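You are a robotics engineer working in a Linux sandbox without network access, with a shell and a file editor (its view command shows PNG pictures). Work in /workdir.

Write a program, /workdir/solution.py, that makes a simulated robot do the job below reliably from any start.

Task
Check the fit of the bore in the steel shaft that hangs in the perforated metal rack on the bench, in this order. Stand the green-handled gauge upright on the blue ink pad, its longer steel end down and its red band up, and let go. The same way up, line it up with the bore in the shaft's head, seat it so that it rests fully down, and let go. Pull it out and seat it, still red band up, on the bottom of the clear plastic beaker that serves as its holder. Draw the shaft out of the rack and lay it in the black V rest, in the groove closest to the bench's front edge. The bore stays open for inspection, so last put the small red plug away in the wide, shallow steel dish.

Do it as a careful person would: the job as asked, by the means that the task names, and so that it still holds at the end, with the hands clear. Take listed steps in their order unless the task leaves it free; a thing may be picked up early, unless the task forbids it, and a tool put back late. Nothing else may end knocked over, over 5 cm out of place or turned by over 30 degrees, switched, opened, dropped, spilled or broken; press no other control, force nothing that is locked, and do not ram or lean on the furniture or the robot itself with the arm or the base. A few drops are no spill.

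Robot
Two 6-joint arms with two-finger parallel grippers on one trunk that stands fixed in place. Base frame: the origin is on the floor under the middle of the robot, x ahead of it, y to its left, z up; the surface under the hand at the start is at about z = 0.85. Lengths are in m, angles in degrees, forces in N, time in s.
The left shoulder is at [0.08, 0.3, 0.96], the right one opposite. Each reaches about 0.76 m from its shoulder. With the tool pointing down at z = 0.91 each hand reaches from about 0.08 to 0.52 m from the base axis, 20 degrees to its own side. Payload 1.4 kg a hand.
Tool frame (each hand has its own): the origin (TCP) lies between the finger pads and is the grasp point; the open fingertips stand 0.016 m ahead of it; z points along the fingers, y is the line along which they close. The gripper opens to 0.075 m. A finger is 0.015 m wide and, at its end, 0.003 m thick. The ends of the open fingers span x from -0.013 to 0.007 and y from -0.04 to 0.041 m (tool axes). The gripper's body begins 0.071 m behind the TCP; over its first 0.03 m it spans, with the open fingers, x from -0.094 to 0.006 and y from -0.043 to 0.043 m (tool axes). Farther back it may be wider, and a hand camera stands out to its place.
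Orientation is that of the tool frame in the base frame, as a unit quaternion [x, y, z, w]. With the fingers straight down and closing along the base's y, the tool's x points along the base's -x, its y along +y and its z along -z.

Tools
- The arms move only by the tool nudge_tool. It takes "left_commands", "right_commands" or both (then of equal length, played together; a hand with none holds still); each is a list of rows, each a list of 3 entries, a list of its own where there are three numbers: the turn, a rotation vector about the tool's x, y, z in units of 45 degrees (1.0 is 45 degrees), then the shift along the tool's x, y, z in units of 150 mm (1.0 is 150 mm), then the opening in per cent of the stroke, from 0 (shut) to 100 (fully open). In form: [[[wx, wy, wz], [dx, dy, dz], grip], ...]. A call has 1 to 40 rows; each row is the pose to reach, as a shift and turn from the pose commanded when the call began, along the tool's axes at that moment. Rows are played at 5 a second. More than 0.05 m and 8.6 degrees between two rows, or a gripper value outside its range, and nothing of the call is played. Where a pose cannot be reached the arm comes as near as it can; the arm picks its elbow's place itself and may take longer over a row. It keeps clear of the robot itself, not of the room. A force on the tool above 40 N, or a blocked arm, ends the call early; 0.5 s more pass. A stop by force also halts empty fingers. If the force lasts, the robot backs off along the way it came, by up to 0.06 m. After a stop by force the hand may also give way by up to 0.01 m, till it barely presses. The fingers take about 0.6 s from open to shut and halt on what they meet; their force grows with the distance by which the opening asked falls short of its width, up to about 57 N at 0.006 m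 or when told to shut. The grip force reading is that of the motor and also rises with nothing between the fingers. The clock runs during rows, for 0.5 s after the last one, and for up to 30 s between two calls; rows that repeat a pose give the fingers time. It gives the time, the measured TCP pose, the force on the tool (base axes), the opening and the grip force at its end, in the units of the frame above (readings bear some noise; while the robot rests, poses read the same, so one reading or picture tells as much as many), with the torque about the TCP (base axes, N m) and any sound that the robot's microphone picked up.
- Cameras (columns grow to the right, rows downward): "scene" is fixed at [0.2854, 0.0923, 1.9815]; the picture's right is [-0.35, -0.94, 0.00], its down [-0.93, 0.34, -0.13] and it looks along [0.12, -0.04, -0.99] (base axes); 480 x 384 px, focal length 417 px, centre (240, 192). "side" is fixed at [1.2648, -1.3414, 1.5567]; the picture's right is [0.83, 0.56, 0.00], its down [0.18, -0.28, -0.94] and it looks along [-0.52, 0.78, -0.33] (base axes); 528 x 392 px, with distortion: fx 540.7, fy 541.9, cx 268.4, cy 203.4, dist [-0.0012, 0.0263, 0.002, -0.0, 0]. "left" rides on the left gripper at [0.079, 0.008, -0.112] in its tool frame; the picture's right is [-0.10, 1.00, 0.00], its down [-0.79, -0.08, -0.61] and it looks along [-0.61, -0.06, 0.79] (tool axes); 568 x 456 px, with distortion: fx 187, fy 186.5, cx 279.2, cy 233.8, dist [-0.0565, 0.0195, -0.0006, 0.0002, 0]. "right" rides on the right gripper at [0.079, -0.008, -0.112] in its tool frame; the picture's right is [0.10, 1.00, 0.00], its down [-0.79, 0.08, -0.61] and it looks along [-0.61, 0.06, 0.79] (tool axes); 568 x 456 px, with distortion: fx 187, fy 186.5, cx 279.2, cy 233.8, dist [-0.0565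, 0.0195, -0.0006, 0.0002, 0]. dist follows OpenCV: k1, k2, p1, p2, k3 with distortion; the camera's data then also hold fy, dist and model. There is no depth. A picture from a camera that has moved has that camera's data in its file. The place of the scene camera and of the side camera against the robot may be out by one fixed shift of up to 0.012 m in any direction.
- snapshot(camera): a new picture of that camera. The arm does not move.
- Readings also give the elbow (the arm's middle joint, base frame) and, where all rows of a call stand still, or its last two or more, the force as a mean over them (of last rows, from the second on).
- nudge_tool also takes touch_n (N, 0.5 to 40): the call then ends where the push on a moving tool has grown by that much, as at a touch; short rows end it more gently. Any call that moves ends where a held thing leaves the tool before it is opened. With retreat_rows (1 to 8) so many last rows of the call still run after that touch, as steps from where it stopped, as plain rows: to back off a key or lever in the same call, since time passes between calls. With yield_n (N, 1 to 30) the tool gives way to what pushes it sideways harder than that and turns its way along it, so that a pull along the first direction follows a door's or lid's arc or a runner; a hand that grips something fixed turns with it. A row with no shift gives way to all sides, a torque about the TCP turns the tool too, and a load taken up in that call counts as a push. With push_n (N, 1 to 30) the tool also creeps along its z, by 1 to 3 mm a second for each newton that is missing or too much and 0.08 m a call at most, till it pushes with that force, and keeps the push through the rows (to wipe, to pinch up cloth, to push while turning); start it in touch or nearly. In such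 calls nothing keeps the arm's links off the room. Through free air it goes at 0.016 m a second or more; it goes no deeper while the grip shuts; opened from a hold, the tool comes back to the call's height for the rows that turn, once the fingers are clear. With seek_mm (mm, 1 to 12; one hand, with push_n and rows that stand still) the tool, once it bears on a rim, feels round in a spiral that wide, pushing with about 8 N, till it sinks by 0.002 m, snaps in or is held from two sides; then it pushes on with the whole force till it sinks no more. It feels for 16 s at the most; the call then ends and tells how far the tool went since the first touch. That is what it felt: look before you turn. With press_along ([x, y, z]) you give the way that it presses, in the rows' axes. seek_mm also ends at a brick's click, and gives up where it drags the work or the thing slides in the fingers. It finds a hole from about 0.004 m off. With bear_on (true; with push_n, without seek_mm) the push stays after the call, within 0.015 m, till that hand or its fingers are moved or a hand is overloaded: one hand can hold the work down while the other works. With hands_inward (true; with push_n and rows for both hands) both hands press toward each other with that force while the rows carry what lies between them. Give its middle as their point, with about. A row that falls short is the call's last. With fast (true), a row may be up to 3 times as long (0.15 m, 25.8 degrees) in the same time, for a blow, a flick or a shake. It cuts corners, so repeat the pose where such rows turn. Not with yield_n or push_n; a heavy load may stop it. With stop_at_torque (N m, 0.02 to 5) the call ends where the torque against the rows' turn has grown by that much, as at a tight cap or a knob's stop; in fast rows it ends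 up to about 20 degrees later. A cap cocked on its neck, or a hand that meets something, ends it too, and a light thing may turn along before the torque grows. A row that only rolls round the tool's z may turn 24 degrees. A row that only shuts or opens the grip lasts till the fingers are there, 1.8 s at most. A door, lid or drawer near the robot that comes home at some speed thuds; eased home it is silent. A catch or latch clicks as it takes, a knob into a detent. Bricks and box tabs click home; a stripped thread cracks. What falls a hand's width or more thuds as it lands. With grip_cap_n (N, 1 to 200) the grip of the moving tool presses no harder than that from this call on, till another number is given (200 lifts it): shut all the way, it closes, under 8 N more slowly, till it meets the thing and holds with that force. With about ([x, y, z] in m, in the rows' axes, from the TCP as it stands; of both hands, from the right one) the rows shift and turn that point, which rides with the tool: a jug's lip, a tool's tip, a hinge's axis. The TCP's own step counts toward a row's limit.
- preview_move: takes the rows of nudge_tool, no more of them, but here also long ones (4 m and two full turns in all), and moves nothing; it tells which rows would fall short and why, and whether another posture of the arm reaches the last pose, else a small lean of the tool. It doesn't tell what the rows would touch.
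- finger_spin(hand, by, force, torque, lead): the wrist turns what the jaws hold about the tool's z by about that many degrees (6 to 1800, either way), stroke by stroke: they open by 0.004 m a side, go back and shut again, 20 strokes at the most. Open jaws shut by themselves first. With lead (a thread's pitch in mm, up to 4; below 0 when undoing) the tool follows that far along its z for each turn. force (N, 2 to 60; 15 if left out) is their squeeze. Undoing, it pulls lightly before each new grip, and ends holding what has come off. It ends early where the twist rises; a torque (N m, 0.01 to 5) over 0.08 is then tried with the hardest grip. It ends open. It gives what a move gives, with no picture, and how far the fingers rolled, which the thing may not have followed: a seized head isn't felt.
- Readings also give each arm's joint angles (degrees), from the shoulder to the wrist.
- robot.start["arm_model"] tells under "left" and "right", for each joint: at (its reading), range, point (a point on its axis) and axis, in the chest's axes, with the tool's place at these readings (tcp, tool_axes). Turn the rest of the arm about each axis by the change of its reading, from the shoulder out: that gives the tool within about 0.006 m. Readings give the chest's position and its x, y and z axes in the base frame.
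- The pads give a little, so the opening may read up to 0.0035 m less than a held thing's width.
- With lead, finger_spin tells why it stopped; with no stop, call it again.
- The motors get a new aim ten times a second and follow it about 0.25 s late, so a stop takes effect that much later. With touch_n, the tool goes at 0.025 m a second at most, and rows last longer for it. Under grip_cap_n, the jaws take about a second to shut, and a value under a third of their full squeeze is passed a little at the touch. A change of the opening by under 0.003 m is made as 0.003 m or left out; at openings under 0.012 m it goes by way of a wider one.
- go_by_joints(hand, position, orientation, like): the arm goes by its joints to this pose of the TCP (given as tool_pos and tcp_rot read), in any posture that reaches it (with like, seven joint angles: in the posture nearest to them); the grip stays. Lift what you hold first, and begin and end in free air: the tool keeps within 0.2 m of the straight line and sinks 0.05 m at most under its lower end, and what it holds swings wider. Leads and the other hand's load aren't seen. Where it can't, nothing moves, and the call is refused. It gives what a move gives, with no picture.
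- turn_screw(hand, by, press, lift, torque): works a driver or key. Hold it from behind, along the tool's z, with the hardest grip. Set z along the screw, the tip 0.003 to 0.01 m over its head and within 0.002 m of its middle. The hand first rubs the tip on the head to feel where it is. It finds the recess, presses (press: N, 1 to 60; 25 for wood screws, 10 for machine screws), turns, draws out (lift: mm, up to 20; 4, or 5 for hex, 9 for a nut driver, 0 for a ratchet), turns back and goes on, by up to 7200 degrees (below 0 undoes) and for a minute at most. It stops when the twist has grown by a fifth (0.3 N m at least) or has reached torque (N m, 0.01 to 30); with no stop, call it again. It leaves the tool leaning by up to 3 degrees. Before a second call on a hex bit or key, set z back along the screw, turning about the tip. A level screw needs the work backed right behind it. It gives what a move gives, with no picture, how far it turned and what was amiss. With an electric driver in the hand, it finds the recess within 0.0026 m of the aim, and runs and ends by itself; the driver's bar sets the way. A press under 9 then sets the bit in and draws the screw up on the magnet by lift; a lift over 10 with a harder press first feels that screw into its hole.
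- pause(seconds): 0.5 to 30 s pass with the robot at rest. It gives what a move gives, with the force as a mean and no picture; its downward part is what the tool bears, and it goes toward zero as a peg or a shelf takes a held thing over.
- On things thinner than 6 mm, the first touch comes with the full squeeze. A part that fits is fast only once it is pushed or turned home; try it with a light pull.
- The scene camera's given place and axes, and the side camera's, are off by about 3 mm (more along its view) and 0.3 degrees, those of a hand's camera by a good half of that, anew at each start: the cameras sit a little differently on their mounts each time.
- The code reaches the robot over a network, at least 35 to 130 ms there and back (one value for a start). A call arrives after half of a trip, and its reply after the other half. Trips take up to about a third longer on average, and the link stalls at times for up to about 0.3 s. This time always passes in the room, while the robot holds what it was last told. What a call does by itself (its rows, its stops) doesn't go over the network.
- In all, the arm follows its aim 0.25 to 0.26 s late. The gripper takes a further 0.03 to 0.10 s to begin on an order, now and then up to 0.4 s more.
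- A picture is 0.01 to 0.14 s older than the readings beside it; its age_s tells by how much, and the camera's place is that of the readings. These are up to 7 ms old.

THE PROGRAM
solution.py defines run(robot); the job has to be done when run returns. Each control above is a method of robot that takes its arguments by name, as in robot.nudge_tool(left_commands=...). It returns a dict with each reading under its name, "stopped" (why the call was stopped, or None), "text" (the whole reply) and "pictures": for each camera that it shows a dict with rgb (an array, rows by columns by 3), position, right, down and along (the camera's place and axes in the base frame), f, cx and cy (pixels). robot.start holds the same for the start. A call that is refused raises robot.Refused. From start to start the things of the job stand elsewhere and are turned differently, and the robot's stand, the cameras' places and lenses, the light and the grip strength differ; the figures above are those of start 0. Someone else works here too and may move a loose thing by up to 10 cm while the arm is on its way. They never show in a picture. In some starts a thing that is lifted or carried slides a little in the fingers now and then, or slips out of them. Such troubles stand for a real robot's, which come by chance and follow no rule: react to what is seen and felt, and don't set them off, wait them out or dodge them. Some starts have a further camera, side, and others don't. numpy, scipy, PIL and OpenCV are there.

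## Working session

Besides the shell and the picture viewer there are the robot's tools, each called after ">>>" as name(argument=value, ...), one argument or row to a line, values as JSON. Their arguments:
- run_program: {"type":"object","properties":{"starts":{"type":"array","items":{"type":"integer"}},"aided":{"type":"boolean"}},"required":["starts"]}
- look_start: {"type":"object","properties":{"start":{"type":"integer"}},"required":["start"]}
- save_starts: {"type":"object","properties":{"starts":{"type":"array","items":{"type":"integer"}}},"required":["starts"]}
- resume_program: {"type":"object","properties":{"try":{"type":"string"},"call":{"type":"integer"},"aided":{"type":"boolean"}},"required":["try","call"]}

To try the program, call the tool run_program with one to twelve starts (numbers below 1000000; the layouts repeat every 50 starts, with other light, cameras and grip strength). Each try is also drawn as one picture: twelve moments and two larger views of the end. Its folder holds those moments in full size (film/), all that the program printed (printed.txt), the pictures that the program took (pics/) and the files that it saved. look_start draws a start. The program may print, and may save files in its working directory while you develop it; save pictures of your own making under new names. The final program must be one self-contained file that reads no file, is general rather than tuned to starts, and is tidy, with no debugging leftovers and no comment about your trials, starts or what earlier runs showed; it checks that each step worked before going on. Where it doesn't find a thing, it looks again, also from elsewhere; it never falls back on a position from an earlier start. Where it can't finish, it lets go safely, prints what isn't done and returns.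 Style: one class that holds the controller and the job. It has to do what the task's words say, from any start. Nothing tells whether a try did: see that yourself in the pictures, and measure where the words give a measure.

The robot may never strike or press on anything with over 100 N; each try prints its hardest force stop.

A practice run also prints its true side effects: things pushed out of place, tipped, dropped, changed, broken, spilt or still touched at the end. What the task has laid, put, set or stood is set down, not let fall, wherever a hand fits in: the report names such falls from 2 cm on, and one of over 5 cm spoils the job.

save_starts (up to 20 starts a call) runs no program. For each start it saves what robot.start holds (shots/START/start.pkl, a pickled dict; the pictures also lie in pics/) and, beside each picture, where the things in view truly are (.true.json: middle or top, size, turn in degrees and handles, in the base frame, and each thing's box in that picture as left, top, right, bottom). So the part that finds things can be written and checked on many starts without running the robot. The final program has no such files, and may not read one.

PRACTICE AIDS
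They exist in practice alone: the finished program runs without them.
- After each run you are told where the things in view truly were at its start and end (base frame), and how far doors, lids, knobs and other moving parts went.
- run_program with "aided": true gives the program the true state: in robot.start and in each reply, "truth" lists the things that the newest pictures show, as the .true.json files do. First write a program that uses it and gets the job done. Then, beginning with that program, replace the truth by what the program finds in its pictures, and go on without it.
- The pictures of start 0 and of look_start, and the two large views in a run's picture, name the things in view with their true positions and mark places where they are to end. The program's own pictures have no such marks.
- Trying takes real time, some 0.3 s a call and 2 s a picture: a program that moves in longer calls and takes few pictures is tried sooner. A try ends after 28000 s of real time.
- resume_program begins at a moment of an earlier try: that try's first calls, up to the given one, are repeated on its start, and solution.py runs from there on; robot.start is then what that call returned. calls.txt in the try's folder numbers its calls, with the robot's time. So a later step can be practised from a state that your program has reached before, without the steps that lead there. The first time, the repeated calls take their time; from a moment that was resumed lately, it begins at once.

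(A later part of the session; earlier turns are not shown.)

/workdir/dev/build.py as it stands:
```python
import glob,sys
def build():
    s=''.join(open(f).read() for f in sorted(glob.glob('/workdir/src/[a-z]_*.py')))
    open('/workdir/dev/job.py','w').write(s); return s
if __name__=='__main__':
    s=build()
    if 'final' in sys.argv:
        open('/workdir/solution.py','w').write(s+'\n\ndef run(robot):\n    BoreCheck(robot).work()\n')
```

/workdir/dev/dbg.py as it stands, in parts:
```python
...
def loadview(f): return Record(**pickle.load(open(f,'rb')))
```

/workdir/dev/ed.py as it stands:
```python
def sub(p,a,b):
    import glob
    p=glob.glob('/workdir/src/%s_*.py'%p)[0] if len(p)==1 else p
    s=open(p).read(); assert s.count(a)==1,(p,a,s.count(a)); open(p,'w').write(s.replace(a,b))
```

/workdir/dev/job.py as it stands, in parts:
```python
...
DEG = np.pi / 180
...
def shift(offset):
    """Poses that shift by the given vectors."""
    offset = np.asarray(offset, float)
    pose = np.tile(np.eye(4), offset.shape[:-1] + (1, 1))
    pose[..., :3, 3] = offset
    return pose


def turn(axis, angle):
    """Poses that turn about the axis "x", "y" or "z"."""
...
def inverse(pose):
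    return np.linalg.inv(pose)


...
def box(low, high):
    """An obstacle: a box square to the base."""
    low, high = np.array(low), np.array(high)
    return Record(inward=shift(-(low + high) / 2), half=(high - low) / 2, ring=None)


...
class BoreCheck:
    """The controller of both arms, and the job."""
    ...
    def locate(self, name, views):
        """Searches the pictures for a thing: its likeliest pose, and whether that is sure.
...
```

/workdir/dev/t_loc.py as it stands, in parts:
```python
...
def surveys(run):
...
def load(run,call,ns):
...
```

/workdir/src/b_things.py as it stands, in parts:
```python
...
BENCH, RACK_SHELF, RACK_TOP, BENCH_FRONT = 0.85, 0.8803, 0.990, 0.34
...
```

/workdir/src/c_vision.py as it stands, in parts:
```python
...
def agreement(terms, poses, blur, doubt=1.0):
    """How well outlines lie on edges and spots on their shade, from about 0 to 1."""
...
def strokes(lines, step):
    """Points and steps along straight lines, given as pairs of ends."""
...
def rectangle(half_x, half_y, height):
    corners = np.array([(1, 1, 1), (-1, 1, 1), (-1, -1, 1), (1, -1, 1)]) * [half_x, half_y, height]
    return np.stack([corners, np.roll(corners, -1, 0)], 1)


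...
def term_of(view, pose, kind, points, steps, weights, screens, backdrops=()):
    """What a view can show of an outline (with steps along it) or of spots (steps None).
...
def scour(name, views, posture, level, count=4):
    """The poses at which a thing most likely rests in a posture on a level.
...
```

View /workdir/v/a.png

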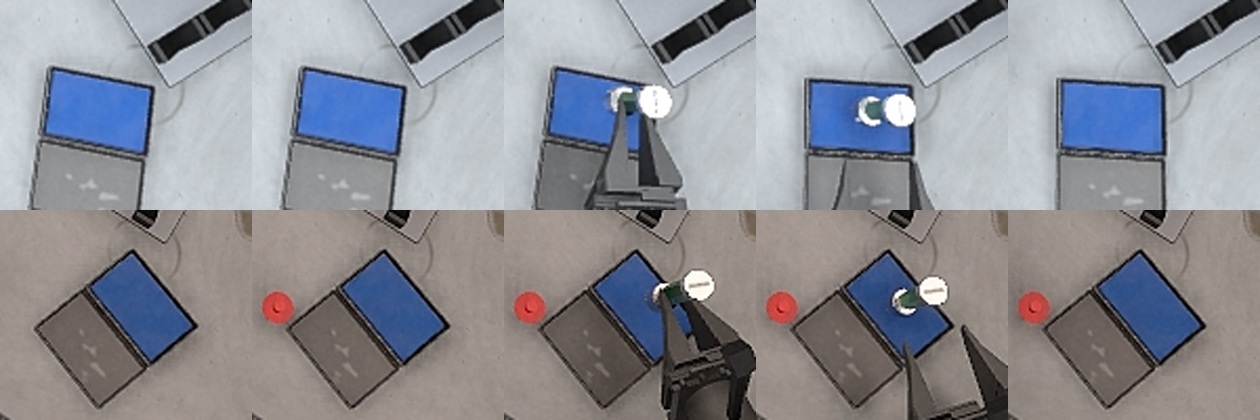

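```bash
cd /workdir/dev; python - <<'EOF'
import json,glob
f=sorted(glob.glob('/workdir/shots/*/pics/*scene*.true.json')+glob.glob('/workdir/shots/*/*scene*.true.json'))
for x in f[:3]:
    d=json.load(open(x)); d=d if isinstance(d,list) else d.get('things',d)
    for t in d:
        if 'ink' in json.dumps(t): print(t)
EOF
cat t_plan.py; cat sum_plan.py | head -30; sed -n 130,240p ../src/a_geometry.py
```

```text
{'name': 'ink pad', 'top': [0.459, -0.286, 0.864], 'size': [0.096, 0.058], 'yaw': -101.0}
{'name': 'ink pad', 'centre': [0.495, -0.293, 0.858], 'size': [0.11, 0.144, 0.016], 'yaw': -101.0, 'tilt': 0, 'foot_top_z': [0.85, 0.866], 'box': [317, 98, 351, 152]}
{'name': 'ink pad', 'top': [0.501, -0.293, 0.864], 'size': [0.096, 0.058], 'yaw': 145.0}
{'name': 'ink pad', 'centre': [0.48, -0.323, 0.858], 'size': [0.11, 0.144, 0.016], 'yaw': 145.0, 'tilt': 0, 'foot_top_z': [0.85, 0.866], 'box': [172, 78, 232, 128]}
{'name': 'ink pad', 'top': [0.503, -0.211, 0.864], 'size': [0.096, 0.058], 'yaw': 123.0}
{'name': 'ink pad', 'centre': [0.472, -0.23, 0.858], 'size': [0.11, 0.144, 0.016], 'yaw': 123.0, 'tilt': 0, 'foot_top_z': [0.85, 0.866], 'box': [278, 152, 332, 213]}
from show import *
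from cam import start
TN2={k:v for k,v in TN.items() if k!='shaft'}
def GY(t): return (t['yaw']+90)*DEG
def world(s):
    d,T=start(s)
    class R: start=d; Refused=KeyError
    J=BoreCheck(R); b=T['bore']['c']
    grid=np.c_[tuple(combinations(range(4),range(6)))]*HOLE_PITCH; J.holes=np.c_[grid-grid[2]+b[:2],np.full(24,RACK_TOP)]; J.edge=J.holes[0,0]-BENCH_FRONT
    for n,k in TN2.items():
        if k in T:
            c=T[k]['c']; J.things[n]=resting(c[0],c[1],T[k]['yaw']*DEG*(n=='pad') if n!='gauge' else GY(T[k]),POSTURES['gauge'][0] if n=='gauge' else np.eye(4)); J.seats[n]='bench'
        else: print('missing',s,n)
    J.things['shaft']=shift([b[0],b[1],0.858]); J.seats['shaft']='rack'; return J
def desc(J,st):
    p=st.site.path[0]@st.hold; P=np.concatenate([[p@lift(-BACK_OFF)],st.site.path@st.hold]); q=J.joints_for(st.hand,P); pitch=np.arcsin(-p[2,2])
    name=J.now; room=J.clearance(st.hand,q[[0,1,-1]],st.gap,J.obstacles([name]),other=False).min()
    return '%s:%-6s g%3.0f l%4.0f p%3.0f s%2.0f r%2.0f'%(st.hand[0],st.site.kind,1e3*st.hold[2,3],st.lean/DEG,pitch/DEG,slack(q).min()/DEG,room*1e3)
if __name__=='__main__':
  for s in eval(sys.argv[1]):
    J=world(s); th=J.things
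    for name,kind,_ in STEPS:
        J.now=name; tg=J.target(kind); c,P=J.plan(name,[tg]); det=DETOUR_COST+J.least_cost(name,tg)
        if c>det:
            t=time.time(); f,A=J.plan_aside(name); print('#  relay? %.1f+%.1f vs %.1f'%(f,det,c),A and ' | '.join(desc(J,x) for x in A),A and mm(place(A[-1].site.path[0])),'%.1fs'%(time.time()-t))
            if f+det<c: th[name]=A[-1].site.path[0]; J.seats[name]='bench'; c,P=J.plan(name,[tg])
        print('%2d'%s,name[0],'c%.1f'%c,' | '.join(desc(J,x) for x in P) if P else kind+' NONE',flush=True)
        th[name]=tg.path[0]; J.seats[name]=kind
import re,numpy as np
A=[l for f in('/tmp/p1.txt','/tmp/p2.txt') for l in open(f)]
print(''.join(l for l in A if l[0]=='#'))
L=[l for l in A if l[0]!='#']
for k in range(5):
    R=L[k::5]; c=np.array([float(l.split()[2][1:]) for l in R]); print(k,'air',sum('air' in l for l in R),np.percentile(c[np.isfinite(c)],[0,50,90,100]))
    for i in np.argsort(-c)[:4]: print('    ',re.sub(' +',' ',R[i].rstrip()))


def lift(height):
    return shift(np.multiply.outer(height, [0, 0, 1.0]))


def aim(point, yaw, pitch, roll=0.0):
    """A tool pose: pitch counts downward from level, and at roll 0 the camera hangs below."""
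    return shift(point) @ turn("z", yaw) @ turn("y", np.pi / 2 + pitch) @ turn("z", roll)


def between(first, last, count):
    """Poses along the straight way from first to last, without the first."""
    return first @ twist(np.outer(np.arange(1, count + 1) / count, untwist(inverse(first) @ last)))


def combinations(*ranges):
    return [grid.ravel() for grid in np.meshgrid(*ranges, indexing="ij")]


def links(joints):
    """The frames of the six joints and of the tool, from the arm's foot."""
    frames = [turn("z", joints[..., 0])]
    offsets = [(SHOULDER, 0, 0), (0, 0, UPPER_ARM), FOREARM, (0, 0, WRIST), (0, 0, 0)]
    for index, (offset, axis) in enumerate(zip(offsets, "yyyxz"), 1):
        frames.append(frames[-1] @ shift(offset) @ turn(axis, joints[..., index]))
    return frames + [frames[-1] @ shift(TOOL)]


def solve_joints(pose):
    """The joint angles for tool poses from the arm's foot; out of reach, the elbow overextends."""
    wrist = place(pose) - pose[..., :3, :3] @ TOOL
    swing = np.arctan2(wrist[..., 1], wrist[..., 0])
    rest = turn("z", -swing) @ pose
    dip = np.arctan2(-rest[..., 2, 2], rest[..., 0, 2]) + np.pi / 2
    out = np.hypot(wrist[..., 0], wrist[..., 1]) - SHOULDER - WRIST * np.sin(dip)
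    up = wrist[..., 2] - WRIST * np.cos(dip)
    fore = length(FOREARM)
    cosine = (out ** 2 + up ** 2 - UPPER_ARM ** 2 - fore ** 2) / (2 * UPPER_ARM * fore)
    bend = np.arccos(np.clip(cosine, -1, 1)) - np.sqrt(2 * np.clip(cosine - 1, 0, 1))
    lean = np.arctan2(out, up) - np.arctan2(fore * np.sin(bend), UPPER_ARM + fore * np.cos(bend))
    elbow = ELBOW_STRAIGHT + bend
    return np.stack([swing, lean, elbow, dip - lean - elbow,
                     -np.arcsin(np.clip(rest[..., 1, 2], -1, 1)),
                     np.arctan2(rest[..., 1, 0], rest[..., 1, 1])], -1)


def within_range(joints):
    """Joint angles kept to their ranges; an arm that can't stretch so far just stays back."""
    lowest = JOINT_LOW - 6 * DEG * (np.arange(6) == 2)
    excess = np.maximum(lowest - joints, 0)[..., 2:3]
    return np.clip(joints + excess * [0, -0.49, 1, -0.51, 0, 0], lowest, JOINT_HIGH)


def slack(joints):
    """How far joints stay inside their ranges; near full reach, a degree stands for 2 mm."""
    bend, least = joints[..., 2] - ELBOW_STRAIGHT, JOINT_LOW[2] - ELBOW_STRAIGHT
    room = np.minimum(joints - JOINT_LOW, JOINT_HIGH - joints)
    room[..., 2] = np.minimum(0.56 * (bend * np.abs(bend) - least ** 2),
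                              JOINT_HIGH[2] - joints[..., 2])
    return room.min(-1)


def arm_balls(joints, gap, load=None):
    """Centres and radii of the balls that cover an arm, and its load if it has one."""
    frames = links(joints)
    finger = FINGER_BALLS + np.multiply.outer(gap, [[0, 0.5, 0, 0]])
    parts = [(frames[1], [(0, 0, z, 0.045) for z in (0.13, 0.2, UPPER_ARM)]),
             (frames[2], [(FOREARM[0], 0, z, 0.038) for z in (0.05, 0.115, 0.18)]),
             (frames[3], [(0, 0, 0, 0.042), (-0.06, 0, WRIST, 0.04), (-0.05, 0, 0.03, 0.03)]),
             (frames[6], HAND_BALLS)] + ([] if load is None else [(frames[6], load)])
    parts = [(frame, np.asarray(balls)) for frame, balls in parts]
    centres = [carry(frame, balls[..., :3]) for frame, balls
               in parts + [(frames[6], finger), (frames[6], finger * [1, -1, 1, 1])]]
    radii = [balls[:, 3] for _, balls in parts] + 2 * [FINGER_BALLS[:, 3]]
    return np.concatenate(centres, -2), np.concatenate(radii)


def box(low, high):
    """An obstacle: a box square to the base."""
    low, high = np.array(low), np.array(high)
    return Record(inward=shift(-(low + high) / 2), half=(high - low) / 2, ring=None)


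def tube(pose, radius, bottom, top, hollow=None):
    """An obstacle: a cylinder about the z of a pose, hollow out to the given radius."""
    ring = 0.0 if hollow is None else (radius + hollow) / 2
    return Record(inward=inverse(pose @ lift((bottom + top) / 2)), ring=ring,
                  half=np.array([radius - ring, (top - bottom) / 2]))


def distance_to(solids, points):
    """Signed distances of points from the nearest of some obstacles."""
    least = np.full(points.size // 3, np.inf)
    for solid in solids:
        local = carry(solid.inward, points.reshape(-1, 3)).T
        if solid.ring is not None:
            local = np.stack([np.hypot(local[0], local[1]) - solid.ring, local[2]])
        beyond = np.abs(local) - solid.half[:, None]
        outside = np.sqrt((np.maximum(beyond, 0) ** 2).sum(0))
        least = np.minimum(least, outside + np.minimum(beyond.max(0), 0))
    return least.reshape(points.shape[:-1])


def apart(points, centres, radii):
    """The distances of points from the nearest of some balls."""
    squares = ((points ** 2).sum(-1)[..., None] + (centres ** 2).sum(-1)[..., None, :]
               - 2 * points @ np.swapaxes(centres, -1, -2))
    return (np.sqrt(np.maximum(squares, 0)) - radii).min(-1)
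```

```bash
cd /workdir/dev; export OMP_NUM_THREADS=1; cat > t_lid.py <<'EOF'
from t_loc import *
runs=[os.path.basename(r) for r in sorted(glob.glob('/workdir/runs/040_start*'))[:6]]+['062_start123']
res=[]
for run in runs:
    call,ns=surveys(run)[0]
    V=[loadview(glob.glob('/workdir/runs/%s/v%03d_*.pkl'%(run,n))[0]) for n in ns]; V=[v for v in V if v.holes is not None]
    class R: start=V[0].read; Refused=KeyError
    J=BoreCheck(R); J.holes=V[0].holes; J.edge=J.holes[0,0]-BENCH_FRONT
    p=J.locate('pad',V)[0]; y=V[-1].T['ink pad_top']['yaw']*DEG
    if p[0,0]*np.cos(y)+p[1,0]*np.sin(y)<0: p=p@turn('z',np.pi)
    def q(p,hx,hy,h,o):
        T=[term_of(v,p,'all',*strokes(rectangle(hx,hy,h)+[0,o,0],0.01),1,[]) for v in V]
        return agreement([t for t in T if len(t.points)],p[None],1,4.0)[0]
    r=np.array([[[q(p,0.055-d,0.0355-d,h,o) for h in (0.002,0.005,0.008,0.012,0.016)] for d in (0,0.0015)] for o in (0.072,0.0735)])
    res.append(r); print(run,r.max().round(2),round(q(p@turn('z',np.pi),0.055,0.0355,0.008,0.072),2))
print(np.mean(res,0).round(2))
EOF
python t_lid.py
```

```text
040_start27 0.55 0.13
040_start28 0.61 0.24
040_start29 0.51 0.13
040_start30 0.51 0.25
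040_start31 0.58 0.23
040_start32 0.52 0.15
062_start123 0.49 0.15
[[[0.49 0.5  0.49 0.45 0.38]
  [0.49 0.49 0.5  0.44 0.39]]

 [[0.5  0.51 0.49 0.43 0.36]
  [0.5  0.53 0.5  0.43 0.38]]]
```

```bash
cd /workdir/dev; export OMP_NUM_THREADS=1; timeout 280 python t_plan.py 'range(50)' > /tmp/p_old.txt 2>&1; wc -l /tmp/p_old.txt; cat > e1.py <<'EOF'
from ed import sub
sub('b','''PAD_SIZE, PAD_TOP = (0.106, 0.067), 0.014
''','''
# The ink pad's size and height, and the middle of its lid, which lies open beside it.
PAD_SIZE, PAD_TOP, PAD_LID = (0.106, 0.067), 0.014, (0.0, 0.073, 0.0)
''')
sub('b','''        tin = box((-0.056, -0.037, 0), (0.056, 0.037, PAD_TOP + 0.002))
        tin.inward = tin.inward @ inverse(pose)
        return [tin]
''','''        tin = box((-0.056, -0.037, 0), (0.056, 0.037, PAD_TOP + 0.002))
        lid = box((-0.056, -0.037, 0), (0.056, 0.037, 0.008))
        tin.inward, lid.inward = tin.inward @ inverse(pose), lid.inward @ inverse(pose @ shift(PAD_LID))
        return [tin, lid]
'''.replace('''        tin.inward, lid.inward = tin.inward @ inverse(pose), lid.inward @ inverse(pose @ shift(PAD_LID))
''','''        tin.inward = tin.inward @ inverse(pose)
        lid.inward = lid.inward @ inverse(pose @ shift(PAD_LID))
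'''))
sub('c','''        return terms + [term_of(view, pose, "blue", *outline, 1, screens)]
''','''        rim = strokes(rectangle(0.054, 0.035, 0.006) + PAD_LID, 0.01)
        return terms + [term_of(view, pose, "blue", *outline, 1, screens),
                        term_of(view, pose, "all", *rim, 0.5, screens)]
''')
sub('e','''            yield scour(name, views, posture, BENCH), (0, 0, turning, 4, 4, 0), True
''','''            poses = scour(name, views, posture, BENCH)
            poses += [poses[0] @ turn("z", np.pi)] * (name == "pad")
            yield poses, (0, 0, turning, 4, 4, 0), True
''')
EOF
python e1.py; python build.py;  timeout 280 python t_plan.py 'range(50)' > /tmp/p_new.txt 2>&1; wc -l /tmp/p_new.txt; python - <<'EOF'
A=[l.rstrip() for l in open('/tmp/p_old.txt') if l[0]!='#']; B=[l.rstrip() for l in open('/tmp/p_new.txt') if l[0]!='#']
import re
for a,b in zip(A,B):
    ca,cb=float(a.split()[2][1:]),float(b.split()[2][1:])
    if abs(ca-cb)>0.8: print(re.sub(' +',' ',a)[:150]); print('   ->',re.sub(' +',' ',b)[:150])
EOF
```

```text
120 /tmp/p_old.txt
113 /tmp/p_new.txt
```

```bash
cd /workdir/dev; export OMP_NUM_THREADS=1; timeout 400 python t_plan.py 'range(22,50)' > /tmp/p_new2.txt 2>&1; wc -l /tmp/p_new2.txt; awk '{c=substr($3,2)+0; if (c>7 || /NONE/ || /^#/) print}' /tmp/p_new2.txt | sed 's/  */ /g' | cut -c1-190; grep "^32" /tmp/p_new2.txt | sed 's/  */ /g'
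cat > t_lid.py <<'EOF'
from t_loc import *
runs=[os.path.basename(r) for r in sorted(glob.glob('/workdir/runs/040_start*')+glob.glob('/workdir/runs/03[67]_start*'))]
for run in runs:
    try: call,ns=surveys(run)[0]
    except Exception: continue
    V=[loadview(glob.glob('/workdir/runs/%s/v%03d_*.pkl'%(run,n))[0]) for n in ns]; V=[v for v in V if v.holes is not None]
    class R: start=V[0].read; Refused=KeyError
    J=BoreCheck(R); J.holes=V[0].holes; J.edge=J.holes[0,0]-BENCH_FRONT; QS.clear()
    p,sure=J.locate('pad',V); y=V[-1].T['ink pad_top']['yaw']*DEG
    print(run[9:],int(sure),'%.0f'%(np.arccos(np.clip(p[0,0]*np.cos(y)+p[1,0]*np.sin(y),-1,1))/DEG),'%.2f/%.2f'%(QS[0],QS[-1]),end=' | ',flush=True)
EOF
timeout 170 python t_lid.py
```

```text
142 /tmp/p_new2.txt
22 s c9.4 l:rack g160 l 20 p 20 s23 r33 | l:air g160 l 20 p 20 s49 r85 | r:air g100 l -10 p-10 s23 r23 | r:rest g100 l -10 p 59 s29 r16
23 s c9.2 l:rack g160 l 10 p 10 s28 r28 | l:air g160 l 10 p 10 s51 r68 | r:air g 93 l -10 p-10 s23 r41 | r:rest g 93 l -10 p 59 s33 r14
24 s c9.2 l:rack g160 l 10 p 10 s39 r28 | l:air g160 l 10 p 10 s51 r68 | r:air g100 l -10 p-10 s24 r26 | r:rest g100 l -10 p 59 s29 r16
25 s c10.2 l:rack g161 l 0 p -0 s29 r21 | l:air g161 l 0 p -0 s30 r98 | r:air g 93 l -10 p-10 s23 r23 | r:rest g 93 l -10 p 51 s27 r16
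26 g c8.1 r:pad g128 l 40 p 40 s57 r70 | r:air g128 l 40 p 40 s26 r73 | l:air g 67 l 0 p -0 s40 r46 | l:bore g 67 l 0 p -0 s26 r33
26 s c10.2 l:rack g160 l 10 p 10 s25 r28 | l:air g160 l 10 p 10 s33 r96 | r:air g 93 l -10 p-10 s24 r19 | r:rest g 93 l -10 p 51 s23 r16
27 s c9.3 l:rack g160 l 20 p 20 s23 r33 | l:air g160 l 20 p 20 s49 r85 | r:air g100 l -10 p-10 s23 r32 | r:rest g100 l -10 p 59 s29 r16
28 s cinf rest NONE
29 s c9.2 l:rack g160 l 10 p 10 s28 r28 | l:air g160 l 10 p 10 s51 r68 | r:air g 93 l -10 p-10 s24 r51 | r:rest g 93 l -10 p 59 s33 r14
30 g c7.8 r:pad g128 l 40 p 40 s45 r65 | r:air g128 l 40 p 40 s34 r70 | l:air g 67 l 0 p -0 s43 r39 | l:bore g 67 l 0 p -0 s48 r33
30 s c9.3 l:rack g160 l 20 p 20 s30 r33 | l:air g160 l 20 p 20 s39 r91 | r:air g100 l -10 p-10 s24 r25 | r:rest g100 l -10 p 59 s23 r16
31 s c9.9 l:rack g161 l 0 p -0 s38 r21 | l:air g161 l 0 p -0 s54 r66 | r:air g 93 l -10 p-10 s24 r30 | r:rest g 93 l -10 p 51 s23 r16
32 s c9.3 l:rack g160 l 20 p 20 s23 r33 | l:air g160 l 20 p 20 s49 r85 | r:air g100 l -10 p-10 s23 r26 | r:rest g100 l -10 p 59 s29 r16
33 s c9.3 l:rack g161 l 0 p -0 s33 r21 | l:air g161 l 0 p -0 s38 r71 | r:air g 93 l 0 p -0 s37 r22 | r:rest g 93 l 0 p 67 s18 r20
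34 s c10.5 l:rack g160 l 10 p 10 s26 r28 | l:air g160 l 10 p 10 s38 r70 | r:air g 93 l 0 p -0 s35 r49 | r:rest g 93 l 0 p 52 s26 r17
35 s c9.0 l:rack g160 l 10 p 10 s27 r28 | l:air g160 l 10 p 10 s51 r51 | r:air g100 l -10 p-10 s18 r29 | r:rest g100 l -10 p 59 s29 r16
36 s c9.2 l:rack g160 l 10 p 10 s29 r28 | l:air g160 l 10 p 10 s51 r68 | r:air g 93 l -10 p-10 s23 r40 | r:rest g 93 l -10 p 59 s33 r14
37 g c7.7 r:pad g126 l 20 p 20 s29 r77 | r:air g126 l 20 p 20 s28 r27 | l:air g 67 l -10 p-10 s16 r71 | l:bore g 67 l -10 p-10 s33 r26
37 s c10.5 l:rack g160 l 10 p 10 s25 r28 | l:air g160 l 10 p 10 s24 r97 | r:air g100 l -10 p-10 s25 r21 | r:rest g100 l -10 p 51 s24 r16
38 g c8.1 r:pad g126 l 30 p 30 s37 r54 | r:air g126 l 30 p 30 s34 r74 | l:air g 51 l -10 p-10 s22 r51 | l:bore g 51 l -10 p-10 s10 r20
38 g c8.1 l:bore g 51 l -10 p-10 s10 r20 | l:air g 51 l -10 p-10 s22 r51 | r:air g126 l 30 p 30 s34 r74 | r:beaker g126 l 30 p 30 s40 r29
38 s c13.6 l:rack g161 l 0 p -0 s 8 r21 | l:air g161 l 0 p -0 s47 r94 | r:air g100 l -10 p-10 s28 r28 | r:rest g100 l -10 p 44 s18 r12
# relay? 3.5+14.6 vs 32.4 r:bench g 19 l 42 p 42 s10 r14 | r:bench g 19 l 42 p 42 s50 r15 [540. 0. 850.] 20.4s
39 g c9.5 l:bench g 61 l 160 p 70 s36 r12 | l:air g 61 l 160 p 20 s13 r40 | r:air g128 l 40 p 40 s43 r44 | r:pad g128 l 40 p 40 s44 r69
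39 g c7.8 r:pad g128 l 40 p 40 s44 r69 | r:air g128 l 40 p 40 s34 r70 | l:air g 67 l 0 p -0 s43 r43 | l:bore g 67 l 0 p -0 s48 r33
39 s c9.3 l:rack g160 l 20 p 20 s36 r33 | l:air g160 l 20 p 20 s49 r85 | r:air g100 l -10 p-10 s23 r25 | r:rest g100 l -10 p 59 s18 r16
40 s c12.5 l:rack g161 l 0 p -0 s29 r21 | l:air g161 l 0 p -0 s32 r52 | r:air g 99 l 150 p 30 s 8 r42 | r:rest g 99 l 150 p 43 s19 r14
41 s c9.2 l:rack g160 l 10 p 10 s29 r28 | l:air g160 l 10 p 10 s51 r67 | r:air g 93 l -10 p-10 s24 r34 | r:rest g 93 l -10 p 59 s33 r14
42 s c9.4 l:rack g160 l 10 p 10 s28 r28 | l:air g160 l 10 p 10 s31 r73 | r:air g 93 l -10 p-10 s21 r24 | r:rest g 93 l -10 p 59 s33 r14
42 p c7.5 l:bench g 16 l 42 p 42 s33 r 6 | l:dish g 16 l 42 p 42 s22 r16
43 g c8.1 r:pad g128 l 40 p 40 s55 r73 | r:air g128 l 40 p 40 s26 r74 | l:air g 67 l 0 p -0 s40 r46 | l:bore g 67 l 0 p -0 s26 r33
43 s c12.8 l:rack g161 l 0 p -0 s38 r21 | l:air g161 l 0 p -0 s28 r78 | r:air g 98 l 140 p 40 s10 r51 | r:rest g 98 l 140 p 37 s20 r11
44 s c9.1 l:rack g161 l 0 p -0 s35 r21 | l:air g161 l 0 p -0 s41 r63 | r:air g 93 l 0 p -0 s29 r25 | r:rest g 93 l 0 p 67 s36 r20
45 s c9.2 l:rack g160 l 10 p 10 s39 r28 | l:air g160 l 10 p 10 s59 r58 | r:air g100 l -10 p-10 s25 r43 | r:rest g100 l -10 p 59 s29 r16
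46 s c11.8 l:rack g161 l 0 p -0 s33 r21 | l:air g161 l 0 p -0 s30 r71 | r:air g 96 l 140 p 40 s 8 r51 | r:rest g 96 l 140 p 45 s16 r10
47 g c8.2 r:pad g126 l 30 p 30 s36 r76 | r:air g126 l 30 p 30 s34 r74 | l:air g 51 l -10 p-10 s22 r32 | l:bore g 51 l -10 p-10 s10 r20
47 g c8.1 l:bore g 51 l -10 p-10 s10 r20 | l:air g 51 l -10 p-10 s22 r32 | r:air g126 l 30 p 30 s34 r74 | r:beaker g126 l 30 p 30 s44 r29
47 s c13.8 l:rack g161 l 0 p -0 s 8 r21 | l:air g161 l 0 p -0 s53 r67 | r:air g 93 l 0 p -0 s15 r20 | r:rest g 93 l 0 p 45 s16 r14
# relay? 22.7+14.7 vs inf r:bench g 23 l 38 p 38 s 5 r 5 | r:bench g 23 l 38 p 38 s44 r 9 [540. 60. 850.] 24.2s
48 s c9.2 l:rack g160 l 20 p 20 s30 r33 | l:air g160 l 20 p 20 s51 r51 | r:air g100 l -10 p-10 s21 r20 | r:rest g100 l -10 p 59 s23 r16
49 s c9.2 l:rack g160 l 10 p 10 s39 r28 | l:air g160 l 10 p 10 s59 r58 | r:air g100 l -10 p-10 s25 r40 | r:rest g100 l -10 p 59 s29 r16
49 p c7.2 r:bench g 21 l 38 p 38 s11 r 7 | r:dish g 21 l 38 p 38 s15 r15
32 g c4.0 r:bench g 77 l 150 p 60 s45 r10 | r:pad g 77 l 150 p 30 s21 r40
32 g c2.7 r:pad g128 l 0 p -0 s17 r34 | r:bore g128 l 0 p -0 s11 r49
32 g c2.1 l:bore g128 l 0 p -0 s22 r51 | l:beaker g128 l 0 p -0 s25 r21
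32 s c9.3 l:rack g160 l 20 p 20 s23 r33 | l:air g160 l 20 p 20 s49 r85 | r:air g100 l -10 p-10 s23 r26 | r:rest g100 l -10 p 59 s29 r16
32 p c1.6 l:bench g 21 l 66 p 66 s33 r15 | l:dish g 21 l 66 p 66 s47 r29
1 1 0 0.60/0.52 | 10 1 0 0.64/0.57 | 11 1 1 0.62/0.54 | 13 1 1 0.51/0.58 | 14 1 0 0.55/0.60 | 15 1 1 0.61/0.50 | 16 1 1 0.55/0.62 | 17 1 1 0.48/0.55 | 18 1 0 0.48/0.42 | 19 1 1 0.51/0.54 | 21 1 0 0.66/0.57 | 22 1 1 0.54/0.45 | 1 1 0 0.60/0.52 | 10 1 0 0.65/0.58 | 12 1 0 0.64/0.51 | 15 1 1 0.61/0.50 | 16 1 1 0.55/0.62 | 18 1 0 0.48/0.42 | 19 1 1 0.52/0.55 | 22 1 1 0.55/0.45 | 23 1 1 0.45/0.53 | 24 1 0 0.47/0.57 | 25 1 0 0.43/0.52 | 26 1 0 0.63/0.58 | 27 1 1 0.43/0.56 | 28 1 0 0.64/0.59 | 29 1 0 0.44/0.55 | 30 1 0 0.57/0.54 | 31 1 0 0.63/0.56 | 32 1 0 0.56/0.43 | 33 1 1 0.50/0.60 | 34 1 0 0.59/0.64 | 35 1 0 0.55/0.47 | 36 1 1 0.55/0.49 | 37 1 1 0.52/0.46 | 39 1 1 0.47/0.46 | 
```

```bash
cd /workdir/dev; export OMP_NUM_THREADS=1; cat > e1.py <<'EOF'
from ed import sub
sub('c','''term_of(view, pose, "all", *rim, 0.5, screens)]''','''term_of(view, pose, "all", *rim, 1, screens)]''')
EOF
python e1.py; python build.py final; timeout 170 python t_lid.py; awk 'length>100' ../solution.py | wc -l
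```

```text
1 1 0 0.59/0.46 | 10 1 0 0.63/0.51 | 11 1 1 0.61/0.49 | 13 1 1 0.46/0.58 | 14 1 0 0.50/0.60 | 15 1 1 0.62/0.43 | 16 1 1 0.49/0.62 | 17 1 0 0.43/0.55 | 18 1 0 0.46/0.36 | 19 1 1 0.47/0.54 | 21 1 0 0.65/0.49 | 22 1 1 0.53/0.38 | 1 1 0 0.59/0.46 | 10 1 0 0.63/0.51 | 12 1 0 0.63/0.43 | 15 1 1 0.61/0.43 | 16 1 1 0.49/0.61 | 18 1 1 0.46/0.37 | 19 1 1 0.48/0.55 | 22 1 1 0.53/0.38 | 23 1 0 0.39/0.53 | 24 1 1 0.40/0.56 | 25 1 0 0.37/0.53 | 26 1 0 0.61/0.53 | 27 1 1 0.36/0.56 | 28 1 0 0.64/0.54 | 29 1 0 0.38/0.55 | 30 1 0 0.55/0.49 | 31 1 0 0.62/0.50 | 32 1 0 0.56/0.37 | 33 1 1 0.43/0.60 | 34 1 0 0.54/0.63 | 35 1 0 0.54/0.41 | 36 1 1 0.55/0.44 | 37 1 1 0.53/0.42 | 39 0 1 0.45/0.42 | 0
```

```bash
cd /workdir/dev; export OMP_NUM_THREADS=1; cat > e1.py <<'EOF'
from ed import sub
sub('b','''CERTAINTY = {"pad": 0.35,''','''CERTAINTY = {"pad": 0.32,''')
EOF
python e1.py; python build.py final; python -c "import ast;ast.parse(open('/workdir/solution.py').read())"
```

```text
(no output)
```

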